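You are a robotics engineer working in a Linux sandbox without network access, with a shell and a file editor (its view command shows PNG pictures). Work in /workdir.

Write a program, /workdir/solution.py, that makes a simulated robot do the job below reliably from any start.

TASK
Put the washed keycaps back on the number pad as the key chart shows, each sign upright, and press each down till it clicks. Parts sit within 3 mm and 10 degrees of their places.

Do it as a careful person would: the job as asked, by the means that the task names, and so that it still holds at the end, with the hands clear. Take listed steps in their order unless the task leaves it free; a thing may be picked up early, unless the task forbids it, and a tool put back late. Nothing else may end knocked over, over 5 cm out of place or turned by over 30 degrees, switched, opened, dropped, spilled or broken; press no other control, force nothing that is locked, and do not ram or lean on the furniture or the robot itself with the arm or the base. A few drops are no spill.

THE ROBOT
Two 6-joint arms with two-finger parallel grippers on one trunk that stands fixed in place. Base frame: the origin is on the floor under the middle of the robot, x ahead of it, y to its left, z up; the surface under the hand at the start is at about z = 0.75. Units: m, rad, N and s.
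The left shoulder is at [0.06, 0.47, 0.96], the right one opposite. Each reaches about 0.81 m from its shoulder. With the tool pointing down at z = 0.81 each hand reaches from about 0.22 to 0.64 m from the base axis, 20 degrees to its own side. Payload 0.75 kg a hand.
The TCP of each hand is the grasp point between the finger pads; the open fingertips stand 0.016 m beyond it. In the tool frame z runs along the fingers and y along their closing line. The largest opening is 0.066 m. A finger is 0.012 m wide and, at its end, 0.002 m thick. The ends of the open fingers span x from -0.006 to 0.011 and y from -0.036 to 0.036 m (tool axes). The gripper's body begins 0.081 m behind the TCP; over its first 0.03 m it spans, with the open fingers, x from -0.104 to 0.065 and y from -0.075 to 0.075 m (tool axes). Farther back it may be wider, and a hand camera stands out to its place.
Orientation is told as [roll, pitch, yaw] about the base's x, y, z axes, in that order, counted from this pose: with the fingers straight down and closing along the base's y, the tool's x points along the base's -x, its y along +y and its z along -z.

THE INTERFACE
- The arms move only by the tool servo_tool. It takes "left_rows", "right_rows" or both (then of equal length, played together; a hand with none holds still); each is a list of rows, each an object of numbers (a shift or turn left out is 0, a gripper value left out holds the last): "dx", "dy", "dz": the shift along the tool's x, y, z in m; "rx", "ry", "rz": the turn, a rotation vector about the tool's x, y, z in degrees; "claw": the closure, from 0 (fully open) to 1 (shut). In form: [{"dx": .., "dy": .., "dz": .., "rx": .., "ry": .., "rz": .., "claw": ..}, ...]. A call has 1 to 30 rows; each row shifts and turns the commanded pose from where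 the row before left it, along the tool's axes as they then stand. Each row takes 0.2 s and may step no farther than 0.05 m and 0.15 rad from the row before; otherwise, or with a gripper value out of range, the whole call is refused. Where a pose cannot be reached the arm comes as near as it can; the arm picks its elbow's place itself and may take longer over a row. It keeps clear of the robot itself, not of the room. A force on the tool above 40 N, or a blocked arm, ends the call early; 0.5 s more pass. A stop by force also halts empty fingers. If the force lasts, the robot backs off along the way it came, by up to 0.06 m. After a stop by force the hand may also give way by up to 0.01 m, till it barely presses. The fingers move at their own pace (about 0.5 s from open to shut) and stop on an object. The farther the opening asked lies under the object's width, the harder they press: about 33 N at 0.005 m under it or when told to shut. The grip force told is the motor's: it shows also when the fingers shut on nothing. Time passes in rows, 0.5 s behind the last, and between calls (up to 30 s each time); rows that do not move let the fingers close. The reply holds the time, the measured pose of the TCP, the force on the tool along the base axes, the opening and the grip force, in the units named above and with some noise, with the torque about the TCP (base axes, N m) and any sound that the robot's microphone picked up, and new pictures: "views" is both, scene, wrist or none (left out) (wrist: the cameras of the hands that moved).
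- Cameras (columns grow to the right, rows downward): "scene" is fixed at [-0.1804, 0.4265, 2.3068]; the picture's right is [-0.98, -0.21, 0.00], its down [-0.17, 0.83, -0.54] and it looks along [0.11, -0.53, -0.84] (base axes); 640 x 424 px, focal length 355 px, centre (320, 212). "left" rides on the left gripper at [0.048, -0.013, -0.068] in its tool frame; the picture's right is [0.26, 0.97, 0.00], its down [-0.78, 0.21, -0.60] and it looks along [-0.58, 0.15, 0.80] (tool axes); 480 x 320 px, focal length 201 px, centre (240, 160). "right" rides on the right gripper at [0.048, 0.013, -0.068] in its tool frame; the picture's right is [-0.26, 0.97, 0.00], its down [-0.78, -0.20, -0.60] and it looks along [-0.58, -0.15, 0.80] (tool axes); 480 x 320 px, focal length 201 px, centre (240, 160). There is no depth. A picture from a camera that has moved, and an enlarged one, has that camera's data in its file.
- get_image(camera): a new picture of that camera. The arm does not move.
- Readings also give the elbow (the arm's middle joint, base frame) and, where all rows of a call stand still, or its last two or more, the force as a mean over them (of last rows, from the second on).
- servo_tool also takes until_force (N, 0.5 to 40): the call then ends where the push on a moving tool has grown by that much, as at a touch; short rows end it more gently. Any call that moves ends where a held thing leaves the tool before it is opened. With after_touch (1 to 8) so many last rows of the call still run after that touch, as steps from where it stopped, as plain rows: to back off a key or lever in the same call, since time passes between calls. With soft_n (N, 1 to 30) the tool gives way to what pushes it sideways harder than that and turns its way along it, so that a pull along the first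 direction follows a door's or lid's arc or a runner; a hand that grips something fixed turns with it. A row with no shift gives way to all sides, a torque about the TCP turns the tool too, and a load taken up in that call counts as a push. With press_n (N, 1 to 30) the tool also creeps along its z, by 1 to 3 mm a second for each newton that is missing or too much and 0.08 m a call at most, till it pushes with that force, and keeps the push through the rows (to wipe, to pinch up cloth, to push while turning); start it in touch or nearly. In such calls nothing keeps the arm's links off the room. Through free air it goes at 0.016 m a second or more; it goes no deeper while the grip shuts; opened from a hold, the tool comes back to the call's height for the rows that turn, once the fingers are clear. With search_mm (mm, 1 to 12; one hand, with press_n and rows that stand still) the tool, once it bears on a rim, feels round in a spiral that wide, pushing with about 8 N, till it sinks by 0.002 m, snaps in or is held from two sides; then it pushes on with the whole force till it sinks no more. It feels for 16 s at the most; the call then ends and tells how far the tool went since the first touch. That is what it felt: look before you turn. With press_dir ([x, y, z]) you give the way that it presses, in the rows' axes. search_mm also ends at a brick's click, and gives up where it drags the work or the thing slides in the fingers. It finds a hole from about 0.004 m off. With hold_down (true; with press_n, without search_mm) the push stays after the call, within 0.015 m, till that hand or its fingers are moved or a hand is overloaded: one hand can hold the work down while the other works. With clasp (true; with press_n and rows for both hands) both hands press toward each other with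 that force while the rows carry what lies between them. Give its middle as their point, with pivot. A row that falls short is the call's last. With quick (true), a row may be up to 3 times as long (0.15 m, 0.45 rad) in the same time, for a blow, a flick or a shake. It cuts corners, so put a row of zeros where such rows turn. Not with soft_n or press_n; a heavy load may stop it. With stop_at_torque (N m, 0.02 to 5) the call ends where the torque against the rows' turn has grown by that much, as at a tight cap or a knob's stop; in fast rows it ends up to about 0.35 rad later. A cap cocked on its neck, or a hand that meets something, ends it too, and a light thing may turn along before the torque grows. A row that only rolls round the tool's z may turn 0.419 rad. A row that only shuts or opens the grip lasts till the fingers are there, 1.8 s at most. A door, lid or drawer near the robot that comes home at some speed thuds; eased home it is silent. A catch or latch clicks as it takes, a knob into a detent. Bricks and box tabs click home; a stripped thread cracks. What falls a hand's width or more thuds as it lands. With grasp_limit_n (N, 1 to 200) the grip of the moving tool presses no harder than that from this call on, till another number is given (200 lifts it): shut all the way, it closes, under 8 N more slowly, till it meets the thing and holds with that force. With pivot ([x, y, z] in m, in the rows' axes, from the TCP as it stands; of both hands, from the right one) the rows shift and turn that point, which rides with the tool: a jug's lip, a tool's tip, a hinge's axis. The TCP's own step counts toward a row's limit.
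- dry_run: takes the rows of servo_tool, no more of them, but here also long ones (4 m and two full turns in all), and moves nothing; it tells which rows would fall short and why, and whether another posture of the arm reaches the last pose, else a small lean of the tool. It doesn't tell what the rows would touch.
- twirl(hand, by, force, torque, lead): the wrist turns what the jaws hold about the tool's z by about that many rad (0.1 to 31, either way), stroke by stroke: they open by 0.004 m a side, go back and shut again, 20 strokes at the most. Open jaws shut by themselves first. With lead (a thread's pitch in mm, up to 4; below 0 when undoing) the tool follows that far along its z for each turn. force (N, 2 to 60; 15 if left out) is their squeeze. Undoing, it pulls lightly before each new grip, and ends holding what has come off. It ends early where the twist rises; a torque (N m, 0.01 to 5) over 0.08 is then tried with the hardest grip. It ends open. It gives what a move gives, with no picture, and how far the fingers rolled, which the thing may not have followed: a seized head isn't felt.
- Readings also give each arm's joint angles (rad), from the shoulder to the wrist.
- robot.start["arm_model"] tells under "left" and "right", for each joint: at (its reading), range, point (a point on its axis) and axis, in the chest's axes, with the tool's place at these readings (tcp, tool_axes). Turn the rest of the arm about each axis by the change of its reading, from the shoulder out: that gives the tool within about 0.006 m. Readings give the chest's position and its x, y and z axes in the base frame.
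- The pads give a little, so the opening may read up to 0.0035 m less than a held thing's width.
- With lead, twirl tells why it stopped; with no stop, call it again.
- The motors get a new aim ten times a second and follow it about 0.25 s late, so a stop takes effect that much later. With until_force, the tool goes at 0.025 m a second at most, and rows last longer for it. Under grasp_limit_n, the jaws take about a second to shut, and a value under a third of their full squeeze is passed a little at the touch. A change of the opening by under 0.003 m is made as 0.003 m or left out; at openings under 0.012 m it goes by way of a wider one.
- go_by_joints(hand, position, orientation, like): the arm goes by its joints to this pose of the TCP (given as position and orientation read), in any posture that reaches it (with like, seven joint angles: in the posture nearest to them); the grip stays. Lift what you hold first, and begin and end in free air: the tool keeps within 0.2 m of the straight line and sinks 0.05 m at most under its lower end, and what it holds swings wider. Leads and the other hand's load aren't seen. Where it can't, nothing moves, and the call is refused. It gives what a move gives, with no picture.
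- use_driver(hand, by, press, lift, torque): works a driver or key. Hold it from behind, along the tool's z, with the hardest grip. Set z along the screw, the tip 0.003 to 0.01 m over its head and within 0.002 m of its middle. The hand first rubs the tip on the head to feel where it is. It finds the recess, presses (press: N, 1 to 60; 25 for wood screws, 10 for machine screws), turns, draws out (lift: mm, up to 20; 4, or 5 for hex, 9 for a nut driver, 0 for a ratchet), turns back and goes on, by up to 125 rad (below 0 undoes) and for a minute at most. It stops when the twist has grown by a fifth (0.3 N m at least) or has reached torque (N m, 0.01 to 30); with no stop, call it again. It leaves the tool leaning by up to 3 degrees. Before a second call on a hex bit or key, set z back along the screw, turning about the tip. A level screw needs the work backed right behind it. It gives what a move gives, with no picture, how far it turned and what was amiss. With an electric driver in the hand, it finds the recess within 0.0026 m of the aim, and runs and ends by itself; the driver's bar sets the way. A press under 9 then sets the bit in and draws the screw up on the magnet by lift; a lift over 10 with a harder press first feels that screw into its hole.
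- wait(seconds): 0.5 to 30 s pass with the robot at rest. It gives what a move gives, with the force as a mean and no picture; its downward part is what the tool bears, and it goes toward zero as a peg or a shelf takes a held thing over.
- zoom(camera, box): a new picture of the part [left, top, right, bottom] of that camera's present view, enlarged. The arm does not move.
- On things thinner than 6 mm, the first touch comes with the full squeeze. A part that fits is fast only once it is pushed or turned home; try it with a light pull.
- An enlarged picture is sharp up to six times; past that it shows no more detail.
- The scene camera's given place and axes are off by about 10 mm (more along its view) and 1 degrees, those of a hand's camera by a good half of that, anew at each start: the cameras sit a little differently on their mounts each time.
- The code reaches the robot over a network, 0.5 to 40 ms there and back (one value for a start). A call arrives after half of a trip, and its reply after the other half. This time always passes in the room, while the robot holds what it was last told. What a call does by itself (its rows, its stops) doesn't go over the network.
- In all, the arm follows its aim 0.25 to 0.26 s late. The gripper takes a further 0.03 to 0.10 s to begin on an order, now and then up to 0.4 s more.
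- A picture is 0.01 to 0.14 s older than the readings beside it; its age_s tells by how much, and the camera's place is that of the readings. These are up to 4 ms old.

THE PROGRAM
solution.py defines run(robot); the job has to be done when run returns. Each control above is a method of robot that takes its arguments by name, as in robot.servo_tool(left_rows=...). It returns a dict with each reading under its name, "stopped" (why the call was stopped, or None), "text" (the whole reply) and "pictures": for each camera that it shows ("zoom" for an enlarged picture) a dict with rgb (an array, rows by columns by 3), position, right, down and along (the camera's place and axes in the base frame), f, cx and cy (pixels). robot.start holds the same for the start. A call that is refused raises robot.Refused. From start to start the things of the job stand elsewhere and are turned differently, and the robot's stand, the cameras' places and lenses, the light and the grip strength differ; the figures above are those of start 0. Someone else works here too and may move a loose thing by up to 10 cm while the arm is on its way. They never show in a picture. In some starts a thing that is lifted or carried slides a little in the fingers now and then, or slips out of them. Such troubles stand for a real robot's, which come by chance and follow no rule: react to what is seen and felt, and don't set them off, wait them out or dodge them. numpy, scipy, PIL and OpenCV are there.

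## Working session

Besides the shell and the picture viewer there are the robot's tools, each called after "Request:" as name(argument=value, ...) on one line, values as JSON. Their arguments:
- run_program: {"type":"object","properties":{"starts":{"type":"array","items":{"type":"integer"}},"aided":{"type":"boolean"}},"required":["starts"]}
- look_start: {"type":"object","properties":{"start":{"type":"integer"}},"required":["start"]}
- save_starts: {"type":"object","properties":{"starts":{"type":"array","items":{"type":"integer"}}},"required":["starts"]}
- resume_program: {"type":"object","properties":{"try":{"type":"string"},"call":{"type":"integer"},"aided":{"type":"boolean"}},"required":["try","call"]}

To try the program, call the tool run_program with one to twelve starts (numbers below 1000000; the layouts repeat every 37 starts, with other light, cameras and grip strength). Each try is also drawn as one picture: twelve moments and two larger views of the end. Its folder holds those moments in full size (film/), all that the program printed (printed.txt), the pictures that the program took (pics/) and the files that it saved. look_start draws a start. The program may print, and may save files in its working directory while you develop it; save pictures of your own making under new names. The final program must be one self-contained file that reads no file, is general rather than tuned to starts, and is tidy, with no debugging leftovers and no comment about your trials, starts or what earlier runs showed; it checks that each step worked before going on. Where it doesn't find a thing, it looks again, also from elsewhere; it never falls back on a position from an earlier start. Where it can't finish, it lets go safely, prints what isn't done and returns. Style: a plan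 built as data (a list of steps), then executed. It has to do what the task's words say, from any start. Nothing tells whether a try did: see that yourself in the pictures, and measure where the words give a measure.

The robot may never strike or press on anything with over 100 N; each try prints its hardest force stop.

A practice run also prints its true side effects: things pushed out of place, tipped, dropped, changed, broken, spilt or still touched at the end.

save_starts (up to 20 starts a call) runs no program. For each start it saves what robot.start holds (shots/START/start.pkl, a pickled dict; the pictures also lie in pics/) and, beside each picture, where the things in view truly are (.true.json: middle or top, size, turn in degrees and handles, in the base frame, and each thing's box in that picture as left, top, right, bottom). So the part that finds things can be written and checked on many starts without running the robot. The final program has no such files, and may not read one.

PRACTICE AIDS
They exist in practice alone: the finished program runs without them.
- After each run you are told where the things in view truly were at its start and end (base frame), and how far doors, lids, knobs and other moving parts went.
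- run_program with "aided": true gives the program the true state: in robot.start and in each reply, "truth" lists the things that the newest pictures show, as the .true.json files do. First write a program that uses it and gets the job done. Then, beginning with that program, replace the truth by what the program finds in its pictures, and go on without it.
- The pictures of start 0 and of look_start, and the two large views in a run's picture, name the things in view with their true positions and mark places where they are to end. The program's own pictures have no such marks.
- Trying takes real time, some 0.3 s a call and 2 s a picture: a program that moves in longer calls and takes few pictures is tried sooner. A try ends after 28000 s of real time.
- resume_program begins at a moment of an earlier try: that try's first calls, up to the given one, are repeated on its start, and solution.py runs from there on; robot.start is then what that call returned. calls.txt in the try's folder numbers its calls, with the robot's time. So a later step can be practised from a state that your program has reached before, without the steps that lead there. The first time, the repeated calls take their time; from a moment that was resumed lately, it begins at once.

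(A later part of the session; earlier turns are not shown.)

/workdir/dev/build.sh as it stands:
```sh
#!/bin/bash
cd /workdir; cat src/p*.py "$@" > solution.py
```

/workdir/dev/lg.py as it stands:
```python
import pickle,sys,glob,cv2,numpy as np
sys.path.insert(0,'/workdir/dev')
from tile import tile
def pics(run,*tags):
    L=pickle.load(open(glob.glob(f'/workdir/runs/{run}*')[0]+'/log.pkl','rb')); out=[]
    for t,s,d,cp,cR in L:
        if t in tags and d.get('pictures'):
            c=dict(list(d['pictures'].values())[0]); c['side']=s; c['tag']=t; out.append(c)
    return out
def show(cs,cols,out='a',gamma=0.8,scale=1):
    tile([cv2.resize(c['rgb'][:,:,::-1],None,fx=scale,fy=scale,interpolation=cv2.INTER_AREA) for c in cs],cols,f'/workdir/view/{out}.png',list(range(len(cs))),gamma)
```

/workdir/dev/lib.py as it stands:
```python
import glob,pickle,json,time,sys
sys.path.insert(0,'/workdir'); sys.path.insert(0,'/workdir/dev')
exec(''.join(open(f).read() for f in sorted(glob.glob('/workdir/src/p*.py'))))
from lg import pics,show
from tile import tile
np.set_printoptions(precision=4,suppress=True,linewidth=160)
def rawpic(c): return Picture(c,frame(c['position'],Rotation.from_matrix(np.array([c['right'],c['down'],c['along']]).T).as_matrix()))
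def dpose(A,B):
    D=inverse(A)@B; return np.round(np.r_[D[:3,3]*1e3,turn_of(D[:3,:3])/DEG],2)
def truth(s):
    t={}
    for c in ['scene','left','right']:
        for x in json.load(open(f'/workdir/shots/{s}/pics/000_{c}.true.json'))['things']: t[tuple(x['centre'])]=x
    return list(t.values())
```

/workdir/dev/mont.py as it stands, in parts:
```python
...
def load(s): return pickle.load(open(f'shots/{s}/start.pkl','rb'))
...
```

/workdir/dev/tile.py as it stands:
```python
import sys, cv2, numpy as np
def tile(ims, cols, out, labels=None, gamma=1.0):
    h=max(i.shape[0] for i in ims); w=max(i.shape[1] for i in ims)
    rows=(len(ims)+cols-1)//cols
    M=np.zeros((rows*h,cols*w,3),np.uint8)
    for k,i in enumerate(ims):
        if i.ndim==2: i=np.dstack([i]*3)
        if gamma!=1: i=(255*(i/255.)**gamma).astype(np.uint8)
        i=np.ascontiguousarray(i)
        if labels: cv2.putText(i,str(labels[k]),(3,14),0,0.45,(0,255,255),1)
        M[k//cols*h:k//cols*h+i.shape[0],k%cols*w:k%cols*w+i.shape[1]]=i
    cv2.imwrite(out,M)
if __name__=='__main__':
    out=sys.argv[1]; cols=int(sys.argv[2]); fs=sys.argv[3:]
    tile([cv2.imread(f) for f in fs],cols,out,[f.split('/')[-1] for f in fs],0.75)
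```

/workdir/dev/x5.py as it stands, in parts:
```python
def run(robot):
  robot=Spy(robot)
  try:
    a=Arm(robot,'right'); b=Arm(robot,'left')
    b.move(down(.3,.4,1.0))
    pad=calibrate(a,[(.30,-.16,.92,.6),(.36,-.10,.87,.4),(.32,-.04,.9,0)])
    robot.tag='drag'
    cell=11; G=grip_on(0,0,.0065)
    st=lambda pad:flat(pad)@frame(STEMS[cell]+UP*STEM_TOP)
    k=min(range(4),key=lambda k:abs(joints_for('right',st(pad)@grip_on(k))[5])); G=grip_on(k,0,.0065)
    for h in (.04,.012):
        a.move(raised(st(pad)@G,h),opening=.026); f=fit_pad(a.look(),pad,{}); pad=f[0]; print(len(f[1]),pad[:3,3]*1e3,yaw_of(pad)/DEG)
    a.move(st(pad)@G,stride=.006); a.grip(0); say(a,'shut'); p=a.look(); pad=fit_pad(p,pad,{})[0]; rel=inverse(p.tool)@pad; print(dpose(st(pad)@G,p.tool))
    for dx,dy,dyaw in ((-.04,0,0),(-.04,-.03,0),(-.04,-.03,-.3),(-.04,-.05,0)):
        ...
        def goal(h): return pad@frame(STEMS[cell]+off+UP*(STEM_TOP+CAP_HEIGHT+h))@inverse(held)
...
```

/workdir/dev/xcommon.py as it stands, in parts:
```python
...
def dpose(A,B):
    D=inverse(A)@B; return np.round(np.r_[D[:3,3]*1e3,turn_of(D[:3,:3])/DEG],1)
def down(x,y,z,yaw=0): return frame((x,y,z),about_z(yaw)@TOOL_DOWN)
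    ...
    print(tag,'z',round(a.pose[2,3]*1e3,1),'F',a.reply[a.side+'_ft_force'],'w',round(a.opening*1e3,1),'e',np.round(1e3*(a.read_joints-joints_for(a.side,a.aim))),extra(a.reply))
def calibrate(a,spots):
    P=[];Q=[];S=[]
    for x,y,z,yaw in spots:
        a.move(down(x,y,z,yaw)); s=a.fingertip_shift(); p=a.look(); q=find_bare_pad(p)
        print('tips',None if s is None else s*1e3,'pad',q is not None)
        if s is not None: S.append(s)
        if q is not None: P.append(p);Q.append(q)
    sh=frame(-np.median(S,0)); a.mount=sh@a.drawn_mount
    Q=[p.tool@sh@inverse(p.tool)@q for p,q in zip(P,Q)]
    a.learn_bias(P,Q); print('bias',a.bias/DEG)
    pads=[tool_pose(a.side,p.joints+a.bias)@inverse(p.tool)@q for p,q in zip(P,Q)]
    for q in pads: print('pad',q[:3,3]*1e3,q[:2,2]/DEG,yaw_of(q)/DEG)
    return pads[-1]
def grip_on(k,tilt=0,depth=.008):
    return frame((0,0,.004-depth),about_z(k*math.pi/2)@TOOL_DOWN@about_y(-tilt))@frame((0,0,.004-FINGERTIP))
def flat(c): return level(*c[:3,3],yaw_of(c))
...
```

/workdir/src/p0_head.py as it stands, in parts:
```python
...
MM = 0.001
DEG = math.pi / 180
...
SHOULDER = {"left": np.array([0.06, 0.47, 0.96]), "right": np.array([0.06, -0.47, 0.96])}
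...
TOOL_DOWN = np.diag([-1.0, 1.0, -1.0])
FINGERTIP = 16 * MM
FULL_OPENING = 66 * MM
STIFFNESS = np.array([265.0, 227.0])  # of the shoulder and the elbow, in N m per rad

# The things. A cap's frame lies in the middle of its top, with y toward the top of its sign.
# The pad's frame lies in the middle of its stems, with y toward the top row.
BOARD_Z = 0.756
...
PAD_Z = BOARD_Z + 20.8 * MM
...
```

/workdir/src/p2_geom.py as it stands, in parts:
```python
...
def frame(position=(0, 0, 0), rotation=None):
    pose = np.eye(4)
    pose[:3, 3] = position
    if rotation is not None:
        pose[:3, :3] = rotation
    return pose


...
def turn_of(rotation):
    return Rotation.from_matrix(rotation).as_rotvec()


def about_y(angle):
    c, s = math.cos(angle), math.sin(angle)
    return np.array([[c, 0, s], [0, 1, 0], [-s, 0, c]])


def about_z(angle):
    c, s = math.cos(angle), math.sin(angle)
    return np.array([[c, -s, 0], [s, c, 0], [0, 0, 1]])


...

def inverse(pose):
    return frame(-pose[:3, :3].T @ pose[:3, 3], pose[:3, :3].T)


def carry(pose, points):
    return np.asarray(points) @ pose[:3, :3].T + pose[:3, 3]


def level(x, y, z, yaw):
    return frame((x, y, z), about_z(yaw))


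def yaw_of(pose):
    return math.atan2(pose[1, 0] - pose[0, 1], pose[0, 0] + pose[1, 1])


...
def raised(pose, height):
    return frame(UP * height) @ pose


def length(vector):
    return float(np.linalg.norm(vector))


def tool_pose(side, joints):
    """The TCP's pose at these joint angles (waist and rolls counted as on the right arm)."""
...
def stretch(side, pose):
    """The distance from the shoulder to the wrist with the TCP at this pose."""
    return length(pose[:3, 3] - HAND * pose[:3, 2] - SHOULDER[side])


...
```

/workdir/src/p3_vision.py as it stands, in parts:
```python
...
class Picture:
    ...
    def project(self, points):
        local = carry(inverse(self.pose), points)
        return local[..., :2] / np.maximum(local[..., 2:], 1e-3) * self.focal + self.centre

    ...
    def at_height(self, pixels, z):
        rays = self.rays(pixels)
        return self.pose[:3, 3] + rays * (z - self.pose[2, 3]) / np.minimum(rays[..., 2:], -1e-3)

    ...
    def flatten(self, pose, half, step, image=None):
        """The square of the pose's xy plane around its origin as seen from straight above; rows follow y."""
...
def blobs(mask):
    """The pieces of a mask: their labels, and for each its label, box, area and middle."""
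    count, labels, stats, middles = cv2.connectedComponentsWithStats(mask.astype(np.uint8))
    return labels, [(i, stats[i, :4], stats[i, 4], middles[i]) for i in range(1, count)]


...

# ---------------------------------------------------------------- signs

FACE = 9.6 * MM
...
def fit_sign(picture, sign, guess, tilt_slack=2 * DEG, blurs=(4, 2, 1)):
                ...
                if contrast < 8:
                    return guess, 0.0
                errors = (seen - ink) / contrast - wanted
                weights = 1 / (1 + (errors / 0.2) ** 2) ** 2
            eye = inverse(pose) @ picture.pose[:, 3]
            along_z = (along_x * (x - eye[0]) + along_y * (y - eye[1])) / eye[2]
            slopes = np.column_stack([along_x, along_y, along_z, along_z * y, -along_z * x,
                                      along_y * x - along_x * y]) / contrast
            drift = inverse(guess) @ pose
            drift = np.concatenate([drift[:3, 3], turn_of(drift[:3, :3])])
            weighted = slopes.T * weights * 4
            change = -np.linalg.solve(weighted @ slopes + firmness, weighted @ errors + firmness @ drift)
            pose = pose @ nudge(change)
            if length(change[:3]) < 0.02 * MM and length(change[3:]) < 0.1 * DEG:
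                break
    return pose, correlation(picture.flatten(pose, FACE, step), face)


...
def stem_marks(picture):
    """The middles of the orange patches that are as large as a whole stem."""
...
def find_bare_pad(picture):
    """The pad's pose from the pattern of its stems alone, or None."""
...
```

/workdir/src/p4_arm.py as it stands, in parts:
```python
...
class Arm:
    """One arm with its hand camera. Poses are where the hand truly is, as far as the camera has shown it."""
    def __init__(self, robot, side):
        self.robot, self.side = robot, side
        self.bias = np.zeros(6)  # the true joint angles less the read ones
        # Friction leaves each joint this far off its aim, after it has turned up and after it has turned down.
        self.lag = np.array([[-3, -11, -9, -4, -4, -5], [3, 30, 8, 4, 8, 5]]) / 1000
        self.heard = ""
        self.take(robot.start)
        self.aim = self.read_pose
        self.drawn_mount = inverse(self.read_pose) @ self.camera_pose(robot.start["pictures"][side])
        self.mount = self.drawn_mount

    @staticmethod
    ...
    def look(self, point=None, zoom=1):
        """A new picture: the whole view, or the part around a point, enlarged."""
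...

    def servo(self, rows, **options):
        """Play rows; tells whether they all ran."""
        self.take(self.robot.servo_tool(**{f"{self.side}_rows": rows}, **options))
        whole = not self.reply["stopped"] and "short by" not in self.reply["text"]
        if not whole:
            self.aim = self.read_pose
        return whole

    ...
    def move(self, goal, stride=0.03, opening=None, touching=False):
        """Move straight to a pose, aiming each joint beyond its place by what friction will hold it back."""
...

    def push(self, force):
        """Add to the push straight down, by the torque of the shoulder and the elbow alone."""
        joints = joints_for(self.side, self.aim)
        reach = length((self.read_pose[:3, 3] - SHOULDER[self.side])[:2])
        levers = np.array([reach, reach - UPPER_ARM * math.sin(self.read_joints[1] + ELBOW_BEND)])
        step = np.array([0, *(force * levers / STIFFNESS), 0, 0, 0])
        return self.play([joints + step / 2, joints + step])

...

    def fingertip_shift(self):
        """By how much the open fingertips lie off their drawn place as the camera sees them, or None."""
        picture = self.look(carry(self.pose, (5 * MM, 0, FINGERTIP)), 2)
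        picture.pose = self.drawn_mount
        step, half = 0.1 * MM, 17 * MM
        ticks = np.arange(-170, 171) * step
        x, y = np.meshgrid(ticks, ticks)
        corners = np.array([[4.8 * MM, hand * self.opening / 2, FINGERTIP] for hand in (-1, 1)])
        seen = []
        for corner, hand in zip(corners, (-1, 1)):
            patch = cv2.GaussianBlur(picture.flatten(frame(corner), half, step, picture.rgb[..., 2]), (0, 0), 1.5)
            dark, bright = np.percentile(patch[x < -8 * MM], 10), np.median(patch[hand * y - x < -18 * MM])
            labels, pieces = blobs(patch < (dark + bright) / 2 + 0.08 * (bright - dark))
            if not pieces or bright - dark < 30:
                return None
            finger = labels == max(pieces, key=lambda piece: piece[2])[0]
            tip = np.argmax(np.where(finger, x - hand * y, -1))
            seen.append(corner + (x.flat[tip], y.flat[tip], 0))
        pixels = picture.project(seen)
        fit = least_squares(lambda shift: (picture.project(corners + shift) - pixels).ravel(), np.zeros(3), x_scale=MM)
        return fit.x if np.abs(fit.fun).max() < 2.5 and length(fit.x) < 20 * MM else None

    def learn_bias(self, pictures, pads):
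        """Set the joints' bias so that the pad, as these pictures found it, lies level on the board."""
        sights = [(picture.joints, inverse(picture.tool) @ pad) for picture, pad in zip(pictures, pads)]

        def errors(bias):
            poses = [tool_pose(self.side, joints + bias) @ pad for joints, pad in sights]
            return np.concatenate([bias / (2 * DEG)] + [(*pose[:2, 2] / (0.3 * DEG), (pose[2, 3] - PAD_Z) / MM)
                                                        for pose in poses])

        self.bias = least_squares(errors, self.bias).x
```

View /workdir/view/a.png

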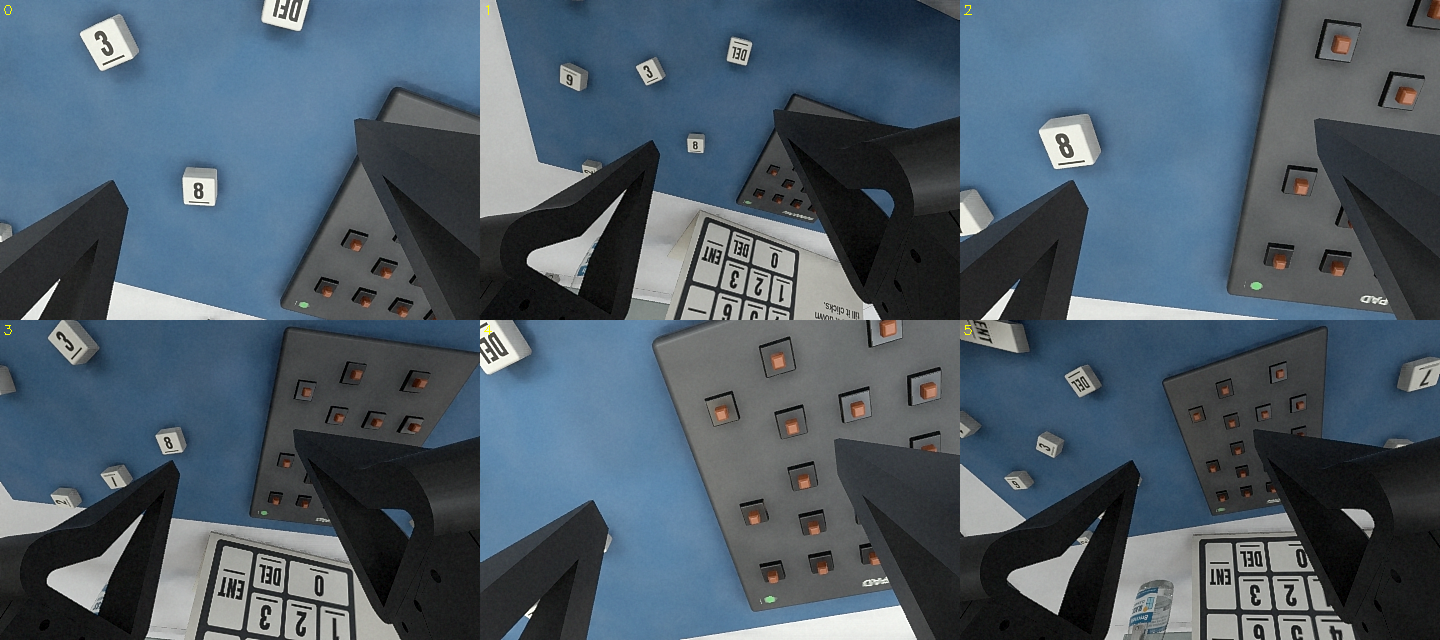

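```bash
cd /workdir
python3 - <<'E'
s=open('src/p4_arm.py').read()
s=s[:s.index('    def learn_bias')]
s=s.replace('''    def servo(self''','''    def view_of(self, point, distance, swing=0.0, least_slope=15):
        """A pose within easy reach from which the camera sees the point clear of the fingers."""
        away = point - SHOULDER[self.side]
        for slope in np.arange(least_slope, 71, 5) * DEG:
            rotation = about_z(math.atan2(away[1], away[0]) + swing) @ TOOL_DOWN @ about_y(SIGHT - slope)
            pose = frame(point - rotation @ (distance * about_y(-SIGHT)[:, 2] + self.mount[:3, 3]), rotation)
            if stretch(self.side, pose) < EASY_STRETCH - 0.02:
                break
        return pose

    def servo(self''')
s=s.replace('''    def push(self''','''    def travel(self, goal, opening=None):
        """Go to a pose by a way that passes over everything on the board."""
        if self.pose[2, 3] < TRAVEL_Z - 8 * MM:
            self.move(raised(self.pose, TRAVEL_Z - self.pose[2, 3]))
        if goal[2, 3] < TRAVEL_Z - 8 * MM:
            self.move(raised(goal, TRAVEL_Z - goal[2, 3]), opening=opening)
        return self.move(goal, opening=opening)

    def push(self''')
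s=s.replace("length(fit.x) < 20 * MM","length(fit.x) < 30 * MM").rstrip()+'\n'
s+='''

def learn_bias(sights):
    """Set the joints' bias so that all sights (arm, picture, pad) show one pad, level on the board; gives its pose."""
    arms = list(dict.fromkeys(arm for arm, _, _ in sights))
    x, y, _ = sights[0][2][:3, 3]
    slack = np.array([2 * MM, 2 * MM, MM, 0.3 * DEG, 0.3 * DEG, 0.5 * DEG])

    def errors(values):
        biases = dict(zip(arms, values[3:].reshape(-1, 6)))
        pad = level(values[0], values[1], PAD_Z, values[2])
        gaps = [inverse(pad) @ tool_pose(arm.side, picture.joints + biases[arm]) @ inverse(picture.tool) @ seen
                for arm, picture, seen in sights]
        return np.concatenate([values[3:] / (2 * DEG)] + [step_of(gap) / slack for gap in gaps])

    first = np.concatenate([(x, y, yaw_of(sights[0][2]))] + [arm.bias for arm in arms])
    values = least_squares(errors, first, loss="soft_l1", f_scale=2, x_scale=0.01).x
    for arm, bias in zip(arms, values[3:].reshape(-1, 6)):
        arm.bias = bias
    return level(values[0], values[1], PAD_Z, values[2])
'''
open('src/p4_arm.py','w').write(s)
s=open('src/p0_head.py').read()
s=s.replace("FULL_OPENING = 66 * MM\n","""FULL_OPENING = 66 * MM
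EASY_STRETCH, FULL_STRETCH = 0.56, 0.59  # from the shoulder to the wrist
SIGHT = 16 * DEG  # the camera sees past the fingers this far off the tool's z
TRAVEL_Z = 0.84
""")
open('src/p0_head.py','w').write(s)
s=open('src/p2_geom.py').read()
s=s.replace('''def inverse(pose)''','''def step_of(pose):
    return np.concatenate([pose[:3, 3], turn_of(pose[:3, :3])])


def inverse(pose)''')
open('src/p2_geom.py','w').write(s)
s=open('src/p3_vision.py').read()
s=s.replace('''            drift = inverse(guess) @ pose
            drift = np.concatenate([drift[:3, 3], turn_of(drift[:3, :3])])
''','''            drift = step_of(inverse(guess) @ pose)
''').replace('''        drift = inverse(guess) @ pose
        drift, change = np.concatenate([drift[:3, 3], turn_of(drift[:3, :3])]), np.zeros(6)
''','''        drift, change = step_of(inverse(guess) @ pose), np.zeros(6)
''')
open('src/p3_vision.py','w').write(s)
s=open('dev/xcommon.py').read()
a=s.index('def calibrate'); b=s.index('def grip_on')
s=s[:a]+'''def calibrate(arms):
    sights=[]; point=np.array([.47,0,PAD_Z])
    for a in arms:
        sg=1 if a.side=='left' else -1
        a.travel(down(.36,sg*.27,.93,0)); s=a.fingertip_shift(); print('tips',s*1e3); a.mount=frame(-s)@a.drawn_mount
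    for a in arms:
        sg=1 if a.side=='left' else -1
        for dist,swing,ls in ((.33,0,15),(.24,0,15),(.24,sg*.6,15),(.22,-sg*.4,35)):
            a.travel(a.view_of(point,dist,swing,ls)); p=a.look(); q=find_bare_pad(p)
            if q is None: print('nopad',len(stem_marks(p))); point=np.median(p.at_height(stem_marks(p),PAD_Z),0)
            else: sights.append((a,p,q)); point=q[:3,3]
        a.travel(down(.3,sg*.36,.95))
    pad=learn_bias(sights); print('pad',pad[:3,3]*1e3,yaw_of(pad)/DEG,[a.bias/DEG for a in arms])
    for a,p,q in sights: print(a.side,dpose(pad,tool_pose(a.side,p.joints+a.bias)@inverse(p.tool)@q))
    return pad
'''+s[b:]
open('dev/xcommon.py','w').write(s)
s=open('dev/x5.py').read()
s=s.replace("    b.move(down(.3,.4,1.0))\n","").replace("calibrate(a,[(.30,-.16,.92,.6),(.36,-.10,.87,.4),(.32,-.04,.9,0)])","calibrate([b,a])")
open('dev/x5.py','w').write(s)
E
dev/build.sh dev/xcommon.py dev/x5.py
```

```text
(no output)
```

Request:
run_program(starts=[11], aided=true)

```text
start 11: the program crashed; ended at 2 s after 2 calls; force stops 0; side effects: none; picture: runs/009_start11/film.png
truly, at the start (base frame, m): number pad middle [0.395, -0.01, 0.768], turned -90.0 degrees; keycap middle [0.272, 0.228, 0.764], turned -92.0 degrees; keycap middle [0.456, -0.245, 0.764], turned -70.0 degrees; keycap middle [0.276, 0.306, 0.764], turned -70.0 degrees; keycap middle [0.451, 0.313, 0.764], turned -85.0 degrees; keycap middle [0.359, 0.145, 0.764], turned -89.0 degrees; keycap middle [0.401, -0.177, 0.764], turned 105.0 degrees; keycap middle [0.275, 0.14, 0.764], turned -100.0 degrees; long keycap middle [0.456, 0.142, 0.764], turned -108.0 degrees; keycap middle [0.361, 0.316, 0.764], turned -82.0 degrees; keycap middle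 [0.363, 0.229, 0.764], turned -110.0 degrees; keycap middle [0.361, -0.334, 0.764], turned -99.0 degrees; keycap middle [0.275, -0.335, 0.764], turned -76.0 degrees; keycap middle [0.5, -0.32, 0.764], turned -177.0 degrees; keycap middle [0.326, -0.248, 0.764], turned 129.0 degrees; long keycap middle [0.216, -0.22, 0.764], turned -29.0 degrees
truly, at the end (base frame, m): number pad middle [0.395, -0.01, 0.768], turned -90.0 degrees; keycap middle [0.272, 0.228, 0.764], turned -92.0 degrees; keycap middle [0.456, -0.245, 0.764], turned -70.0 degrees; keycap middle [0.276, 0.306, 0.764], turned -70.0 degrees; keycap middle [0.451, 0.313, 0.764], turned -85.0 degrees; keycap middle [0.359, 0.145, 0.764], turned -89.0 degrees; keycap middle [0.401, -0.177, 0.764], turned 105.0 degrees; keycap middle [0.275, 0.14, 0.764], turned -100.0 degrees; long keycap middle [0.456, 0.142, 0.764], turned -108.0 degrees; keycap middle [0.361, 0.316, 0.764], turned -82.0 degrees; keycap middle [0.363, 0.229, 0.764], turned -110.0 degrees; keycap middle [0.361, -0.334, 0.764], turned -99.0 degrees; keycap middle [0.275, -0.335, 0.764], turned -76.0 degrees; keycap middle [0.326, -0.248, 0.764], turned 129.0 degrees; long keycap middle [0.216, -0.22, 0.764], turned -29.0 degrees; long keycap middle [0.454, 0.221, 0.764], turned -71.0 degrees
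Traceback (most recent call last):
  File "solution.py", line 706, in run
    pad=calibrate([b,a])
  File "solution.py", line 670, in calibrate
    a.travel(down(.36,sg*.27,.93,0)); s=a.fingertip_shift(); print('tips',s*1e3); a.mount=frame(-s)@a.drawn_mount
                                                                          ~^~~~
TypeError: unsupported operand type(s) for *: 'NoneType' and 'float'
```

```bash
cd /workdir; cat > dev/t3.py <<'E'
from lib import *
cs=pics('009','')+pics('008','')[:1]+pics('007','')[:1]
for s in (5,9,13): cs.append(pickle.load(open(f'shots/{s}/start.pkl','rb'))['pictures']['left' if s!=9 else 'right'])
show(cs,3)
E
python3 dev/t3.py
```

```text
(no output)
```

View /workdir/view/a.png

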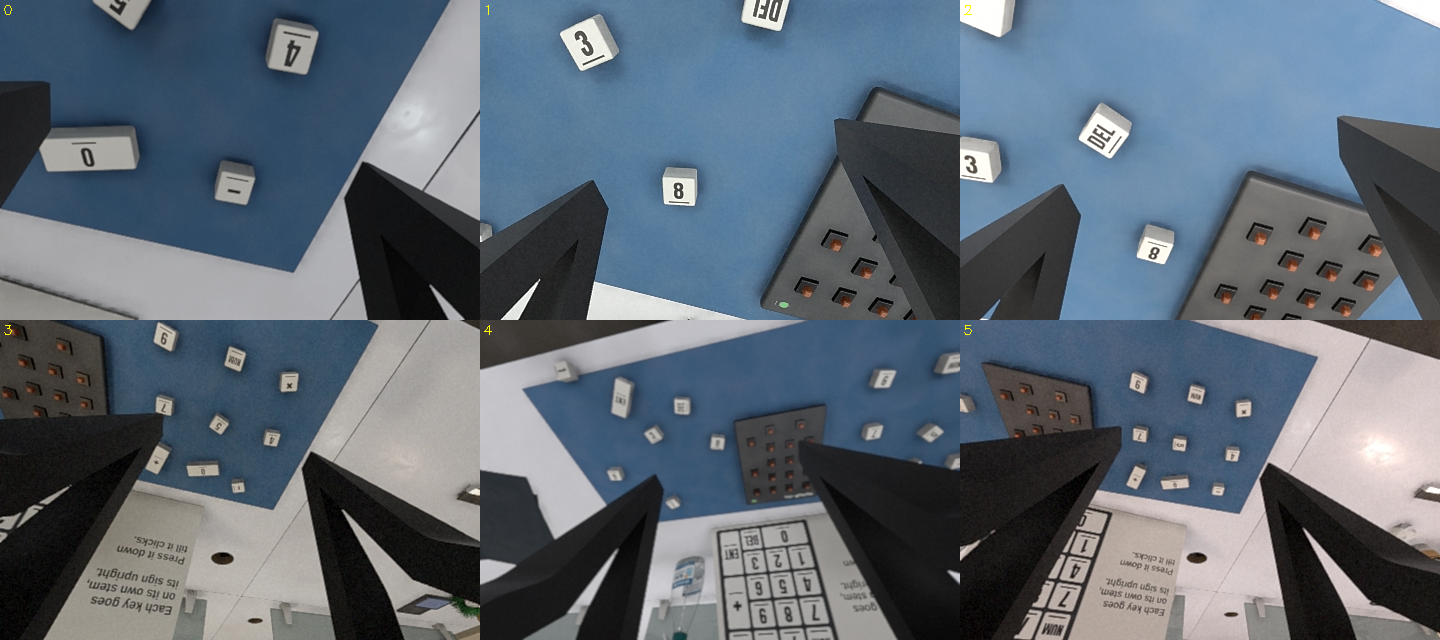

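```bash
cd /workdir; python3 - <<'E'
s=open('src/p4_arm.py').read()
a=s.index('    def fingertip_shift'); b=s.index('\n\ndef learn_bias')
s=s[:a]+'''    def find_mount(self):
        """Set the camera's place on the hand from where it sees the open fingertips; gives its shift, or None."""
        picture = self.look(carry(self.pose, (5 * MM, 0, FINGERTIP)), 1.25)
        picture.pose = self.drawn_mount
        shift = fingertip_shift(picture, self.opening)
        if shift is not None:
            self.mount = frame(-shift) @ self.drawn_mount
        return shift
'''+s[b:]
open('src/p4_arm.py','w').write(s)
s=open('src/p3_vision.py').read()
s=s.replace('''# ---------------------------------------------------------------- signs
''','''def fingertip_shift(picture, opening):
    """How far the open fingertips lie off their drawn place, in a picture posed in the tool's frame; or None."""
    red, _, blue = cv2.split(cv2.GaussianBlur(picture.rgb, (0, 0), 0.7))
    darkness = 255 - np.minimum(blue + 2 * np.maximum(blue - red - 8, 0), 255)
    x, y = np.meshgrid(*[np.arange(-140, 141) * 0.2 * MM] * 2)
    corners = np.array([[4.8 * MM, hand * opening / 2, FINGERTIP] for hand in (-1, 1)])
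    seen = []
    for corner, hand in zip(corners, (-1, 1)):
        patch = picture.flatten(frame(corner), 28 * MM, 0.2 * MM, darkness)
        dark, bright = np.percentile(patch, 92), np.median(patch[hand * y - x < -25 * MM])
        labels, pieces = blobs(patch > dark - min(0.55 * (dark - bright), 55))
        if not pieces or dark - bright < 30:
            return None
        finger = labels == max(pieces, key=lambda piece: piece[2])[0]
        tip = np.argmax(np.where(finger, x - 0.6 * hand * y, -1))
        seen.append(corner + (x.flat[tip], y.flat[tip], 0))
    pixels = picture.project(seen)
    fit = least_squares(lambda shift: (picture.project(corners + shift) - pixels).ravel(), np.zeros(3), x_scale=MM)
    return fit.x if np.abs(fit.fun).max() < 3 and length(fit.x) < 30 * MM else None


# ---------------------------------------------------------------- signs
''')
open('src/p3_vision.py','w').write(s)
s=open('dev/xcommon.py').read()
s=s.replace("s=a.fingertip_shift(); print('tips',s*1e3); a.mount=frame(-s)@a.drawn_mount","s=a.find_mount(); print('tips',s*1e3)")
open('dev/xcommon.py','w').write(s)
E
cat > dev/t3.py <<'E'
from lib import *
ims=[];S=[]
for s in range(37):
  st=pickle.load(open(f'shots/{s}/start.pkl','rb'))
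  for side in('left','right'):
    rp=frame(st[side+'_position'],Rotation.from_euler('xyz',st[side+'_orientation']).as_matrix()@TOOL_DOWN)
    c=st['pictures'][side]; p=rawpic(c); p.pose=inverse(rp)@p.pose; sh=fingertip_shift(p,.066)
    im=c['rgb'][:,:,::-1].copy()
    if sh is not None:
        S.append(p.pose[:3,:3].T@sh*1e3)
        for h in(-1,1): cv2.circle(im,tuple(np.round(p.project(np.array([.0048,h*.033,.016])+sh)).astype(int)),3,(0,0,255),1)
    ims.append(im[60:190,120:360])
S=np.array(S); print(len(S),S.mean(0),S.std(0),abs(S).max(0))
tile(ims[:60],6,'view/a.png',list(range(60)),.7)
E
python3 dev/t3.py
```

```text
21 [-1.1574 -2.679  -4.831 ] [3.506  2.6894 8.3787] [ 7.7794  6.6237 20.0438]
```

View /workdir/view/a.png

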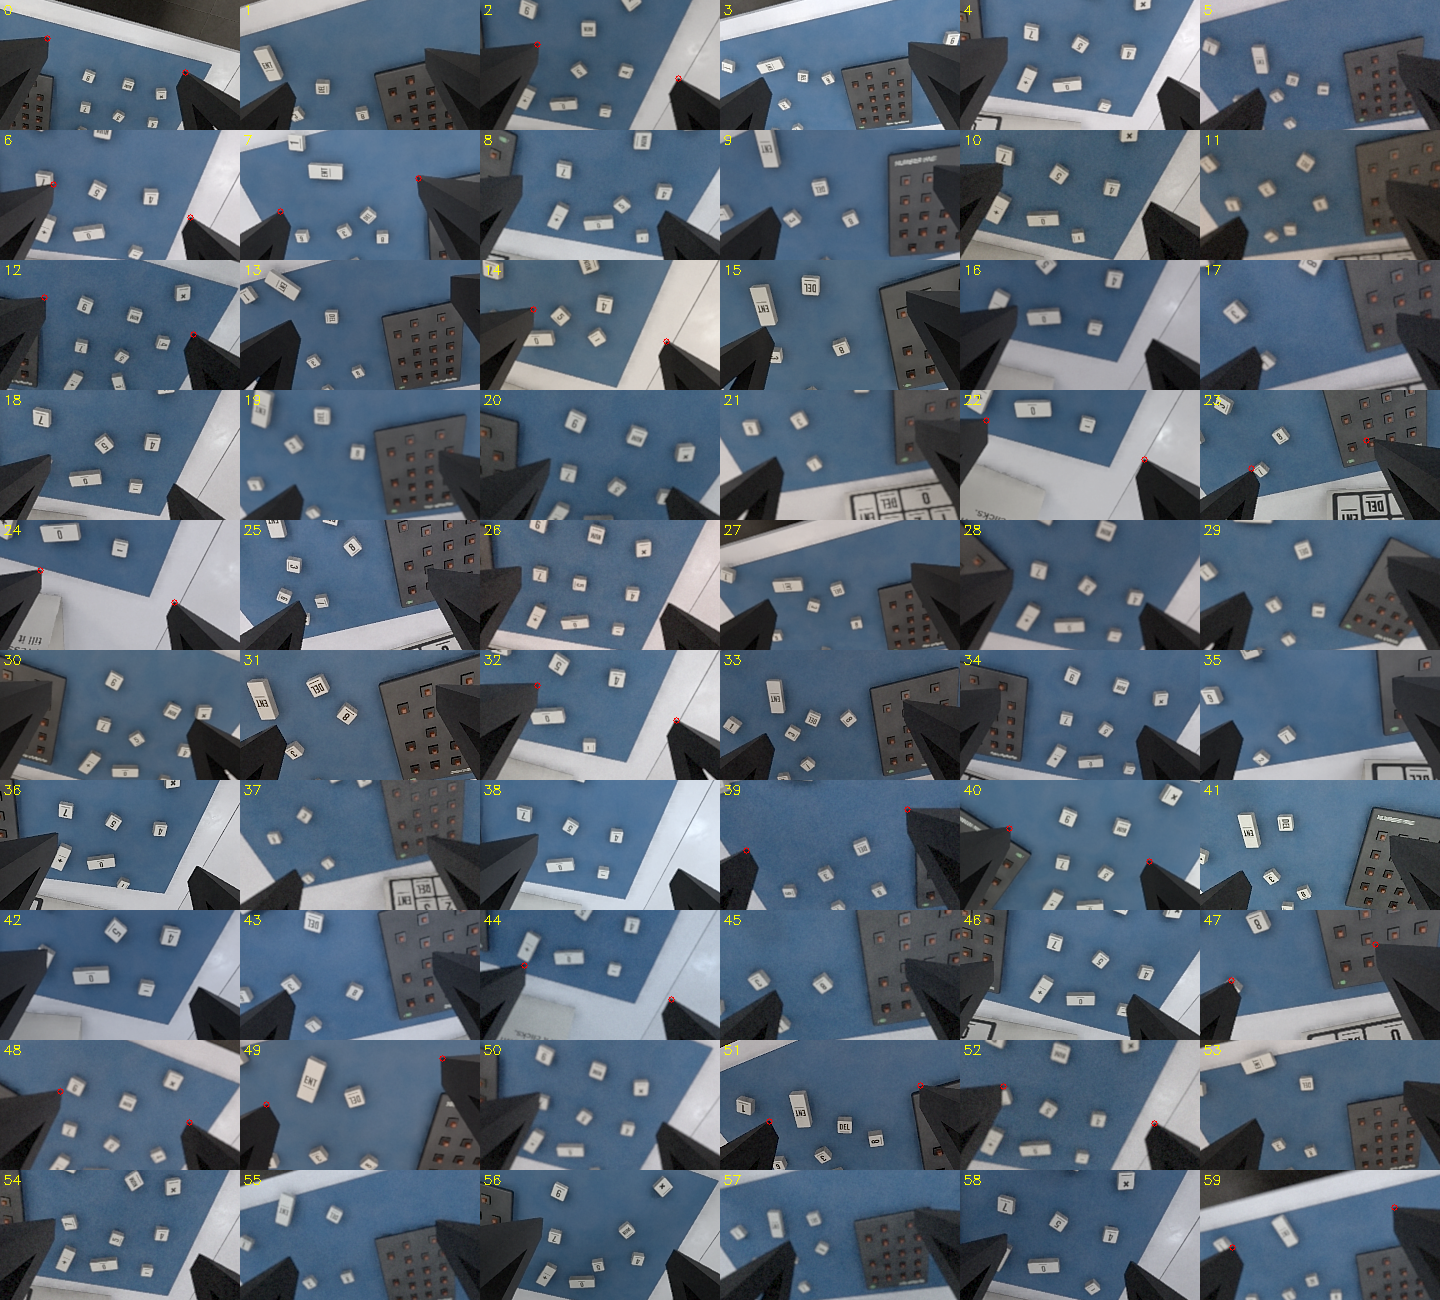

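```bash
cd /workdir; cat > dev/t3.py <<'E'
from lib import *
ims=[]
for s,side in ((0,'left'),(3,'right'),(12,'left'),(19,'right'),(22,'left'),(29,'right')):
    st=pickle.load(open(f'shots/{s}/start.pkl','rb'))
    rp=frame(st[side+'_position'],Rotation.from_euler('xyz',st[side+'_orientation']).as_matrix()@TOOL_DOWN)
    c=st['pictures'][side]; p=rawpic(c); p.pose=inverse(rp)@p.pose; sh=fingertip_shift(p,.066)
    print(sh*1e3)
    for h in (-1,1):
        im=p.flatten(frame(np.array([.0048,h*.033,.016])+sh),.024,.0002,p.rgb[:,:,::-1].copy()).clip(0,255).astype(np.uint8)
        if side=='left': im=im[::-1].copy()
        cv2.circle(im,(120,120),2,(0,0,255)); ims.append(im)
ims=[ims[i] for i in (1,2,5,6,9,10,0,3,4,7,8,11)]
tile(ims,6,'view/a.png',None,.6)
E
python3 dev/t3.py
```

```text
[ 5.0294 -2.5383  2.8846]
[ 2.7538 -4.4382  0.6155]
[-2.4681 -4.8221  3.4535]
[13.1649 -2.3698 -8.0166]
[ 1.4685 -0.8734 -6.9983]
[ 10.7041  -0.8328 -10.0715]
```

View /workdir/view/a.png

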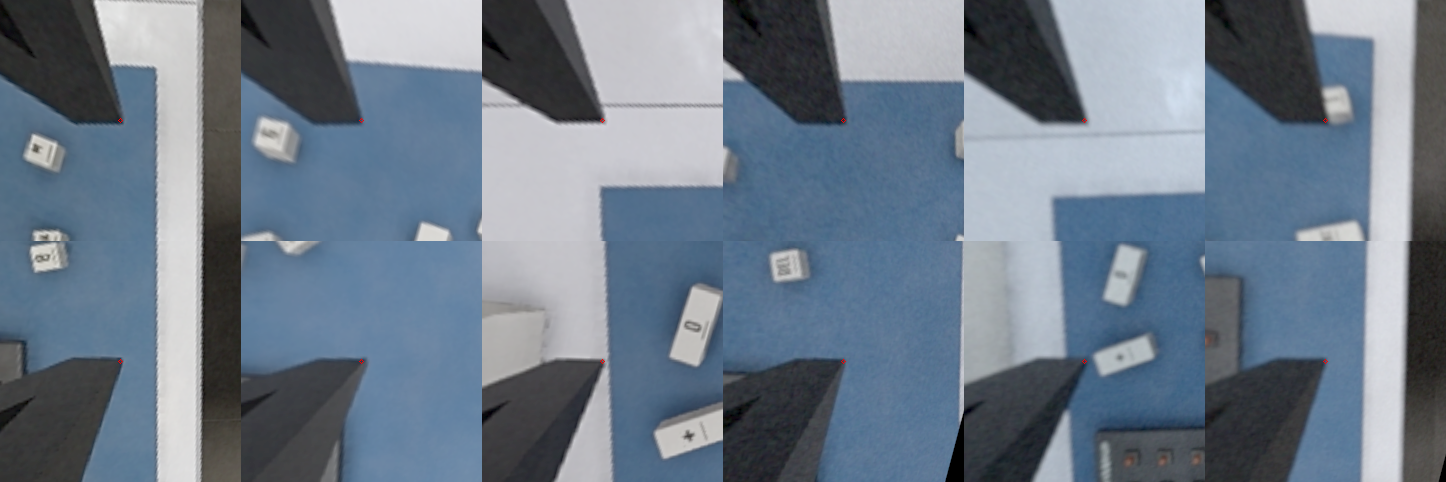

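```bash
cd /workdir; python3 - <<'E'
s=open('src/p3_vision.py').read()
a=s.index('def fingertip_shift'); b=s.index('\n\n# ---------------------------------------------------------------- signs')
s=s[:a]+'''def fingertip_shift(picture, opening):
    """How far the open fingertips lie off their drawn place, in a picture posed in the tool's frame; or None."""
    step, count = 0.25 * MM, 140
    corners = np.array([[4.8 * MM, hand * opening / 2, FINGERTIP] for hand in (-1, 1)])
    seen = []
    for corner, hand in zip(corners, (-1, 1)):
        patch = np.log(picture.flatten(frame(corner), count * step, step, picture.rgb[..., 2] + 1) + 15)
        along_y, along_x = np.gradient(cv2.GaussianBlur(patch, (0, 0), 1.6), step / MM)
        outline = np.array([(-2.8, 7.5), (0, 0), (-9.6, 0), (-15.7, 3.5)]) * (1, hand) * MM / step
        score = 1
        for a, b in zip(outline, outline[1:]):
            normal = hand * np.array([a[1] - b[1], b[0] - a[0]]) / length(b - a)
            rise = along_x * normal[0] + along_y * normal[1] - np.abs(along_x * normal[1] - along_y * normal[0])
            line = np.zeros((129, 129), np.float32)
            cv2.line(line, *(tuple(int(round(64 + value)) for value in end) for end in (a, b)), 1)
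            score = score * cv2.filter2D(np.maximum(rise, 0) ** 0.3, -1, line / line.sum())
        row, column = np.unravel_index(np.argmax(score[50:-50, 50:-50]), (2 * count - 99,) * 2)
        seen.append(corner + np.array([column + 50 - count, row + 50 - count, 0]) * step)
    pixels = picture.project(seen)
    fit = least_squares(lambda shift: (picture.project(corners + shift) - pixels).ravel(), np.zeros(3), x_scale=MM)
    return fit.x if np.abs(fit.fun).max() < 0.015 * picture.focal and length(fit.x) < 32 * MM else None
'''+s[b:]
open('src/p3_vision.py','w').write(s)
E
cat > dev/t3.py <<'E'
from lib import *
ims=[];S=[]
for s in range(37):
  st=pickle.load(open(f'shots/{s}/start.pkl','rb'))
  for side in('left','right'):
    rp=frame(st[side+'_position'],Rotation.from_euler('xyz',st[side+'_orientation']).as_matrix()@TOOL_DOWN)
    c=st['pictures'][side]; p=rawpic(c); p.pose=inverse(rp)@p.pose; sh=fingertip_shift(p,.066)
    im=c['rgb'][:,:,::-1].copy()
    if sh is not None:
        S.append(p.pose[:3,:3].T@sh*1e3)
        for h in(-1,1): cv2.circle(im,tuple(np.round(p.project(np.array([.0048,h*.033,.016])+sh)).astype(int)),3,(0,0,255),1)
    else: print('none',s,side)
    ims.append(im[60:190,120:360])
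S=np.array(S); print(len(S),S.mean(0),S.std(0),abs(S).max(0))
tile(ims[4:40],6,'view/a.png',list(range(4,40)),.7)
E
python3 dev/t3.py
```

```text
none 12 right
none 23 right
none 28 right
none 31 left
70 [-0.0553 -2.7537 -3.1146] [3.5095 3.4659 7.1627] [ 9.631  10.9505 18.6112]
```

View /workdir/view/a.png

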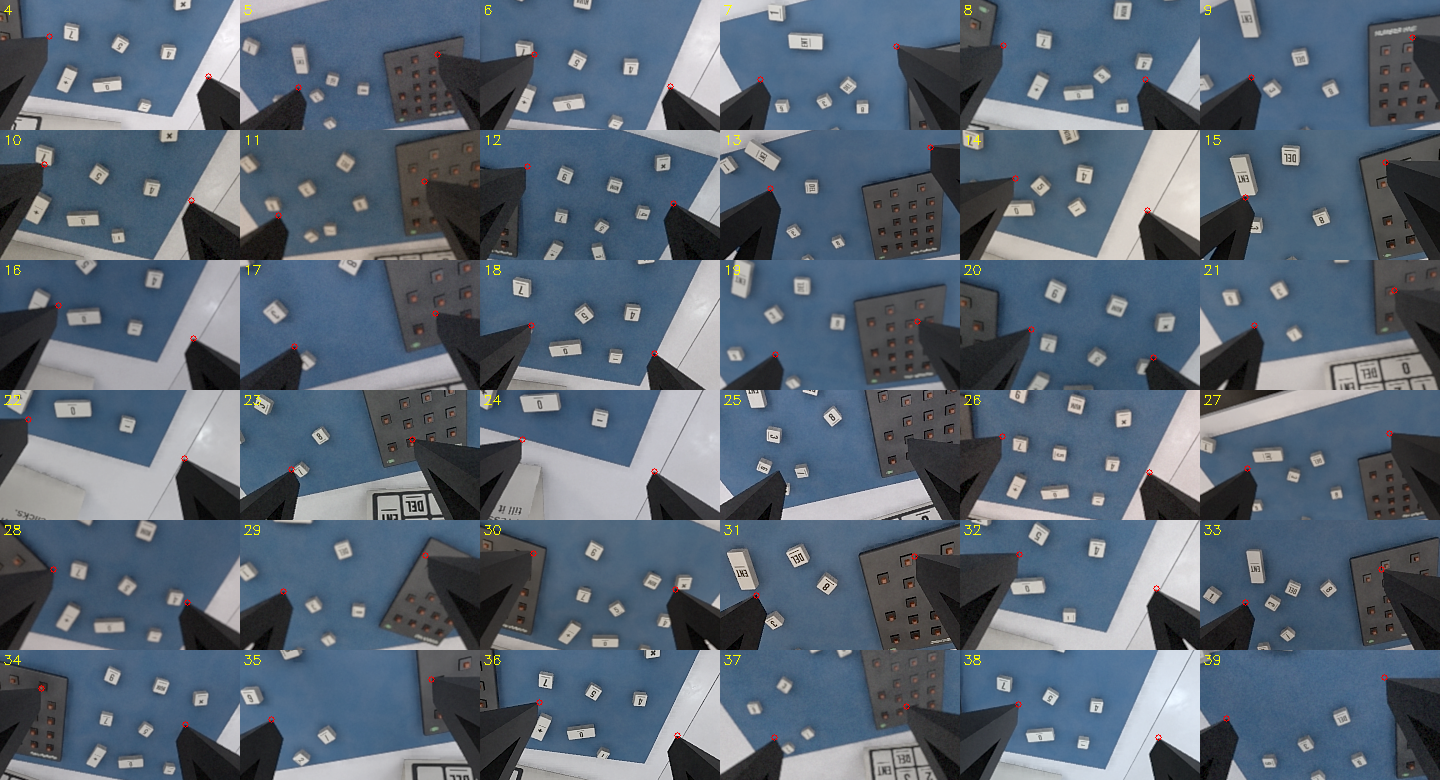

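```bash
cd /workdir; python3 - <<'E'
s=open('src/p4_arm.py').read()
a=s.index('    def find_mount'); b=s.index('\n\ndef learn_bias')
s=s[:a]+'''    def learn_mount(self, picture):
        """Set the camera's place on the hand from where its pictures show the open fingertips."""
        picture.pose = self.drawn_mount
        shift = fingertip_shift(picture, self.opening)
        if shift is not None:
            self.shifts.append(shift)
            self.mount = frame(-np.median(self.shifts, axis=0)) @ self.drawn_mount
        picture.pose = picture.tool @ self.mount
'''+s[b:]
s=s.replace("        self.mount = self.drawn_mount\n","        self.mount, self.shifts = self.drawn_mount, []\n")
s=s.replace('''        gaps = [inverse(pad) @ tool_pose(arm.side, picture.joints + biases[arm]) @ inverse(picture.tool) @ seen
                for arm, picture, seen in sights]''','''        gaps = [inverse(pad) @ tool_pose(arm.side, picture.joints + biases[arm]) @ arm.mount
                @ inverse(picture.pose) @ seen for arm, picture, seen in sights]''')
open('src/p4_arm.py','w').write(s)
s=open('dev/xcommon.py').read()
s=s.replace('''    for a in arms:
        sg=1 if a.side=='left' else -1
        a.travel(down(.36,sg*.27,.93,0)); s=a.find_mount(); print('tips',s*1e3)
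''','').replace("p=a.look(); q=find_bare_pad(p)","p=a.look(); a.learn_mount(p); q=find_bare_pad(p)").replace("a.travel(down(.3,sg*.36,.95))","a.travel(down(.3,sg*.36,.95)); print(*np.array(a.shifts)*1e3)").replace("@inverse(p.tool)@q))","@a.mount@inverse(p.pose)@q))")
open('dev/xcommon.py','w').write(s)
E
dev/build.sh dev/xcommon.py dev/x5.py
```

```text
(no output)
```

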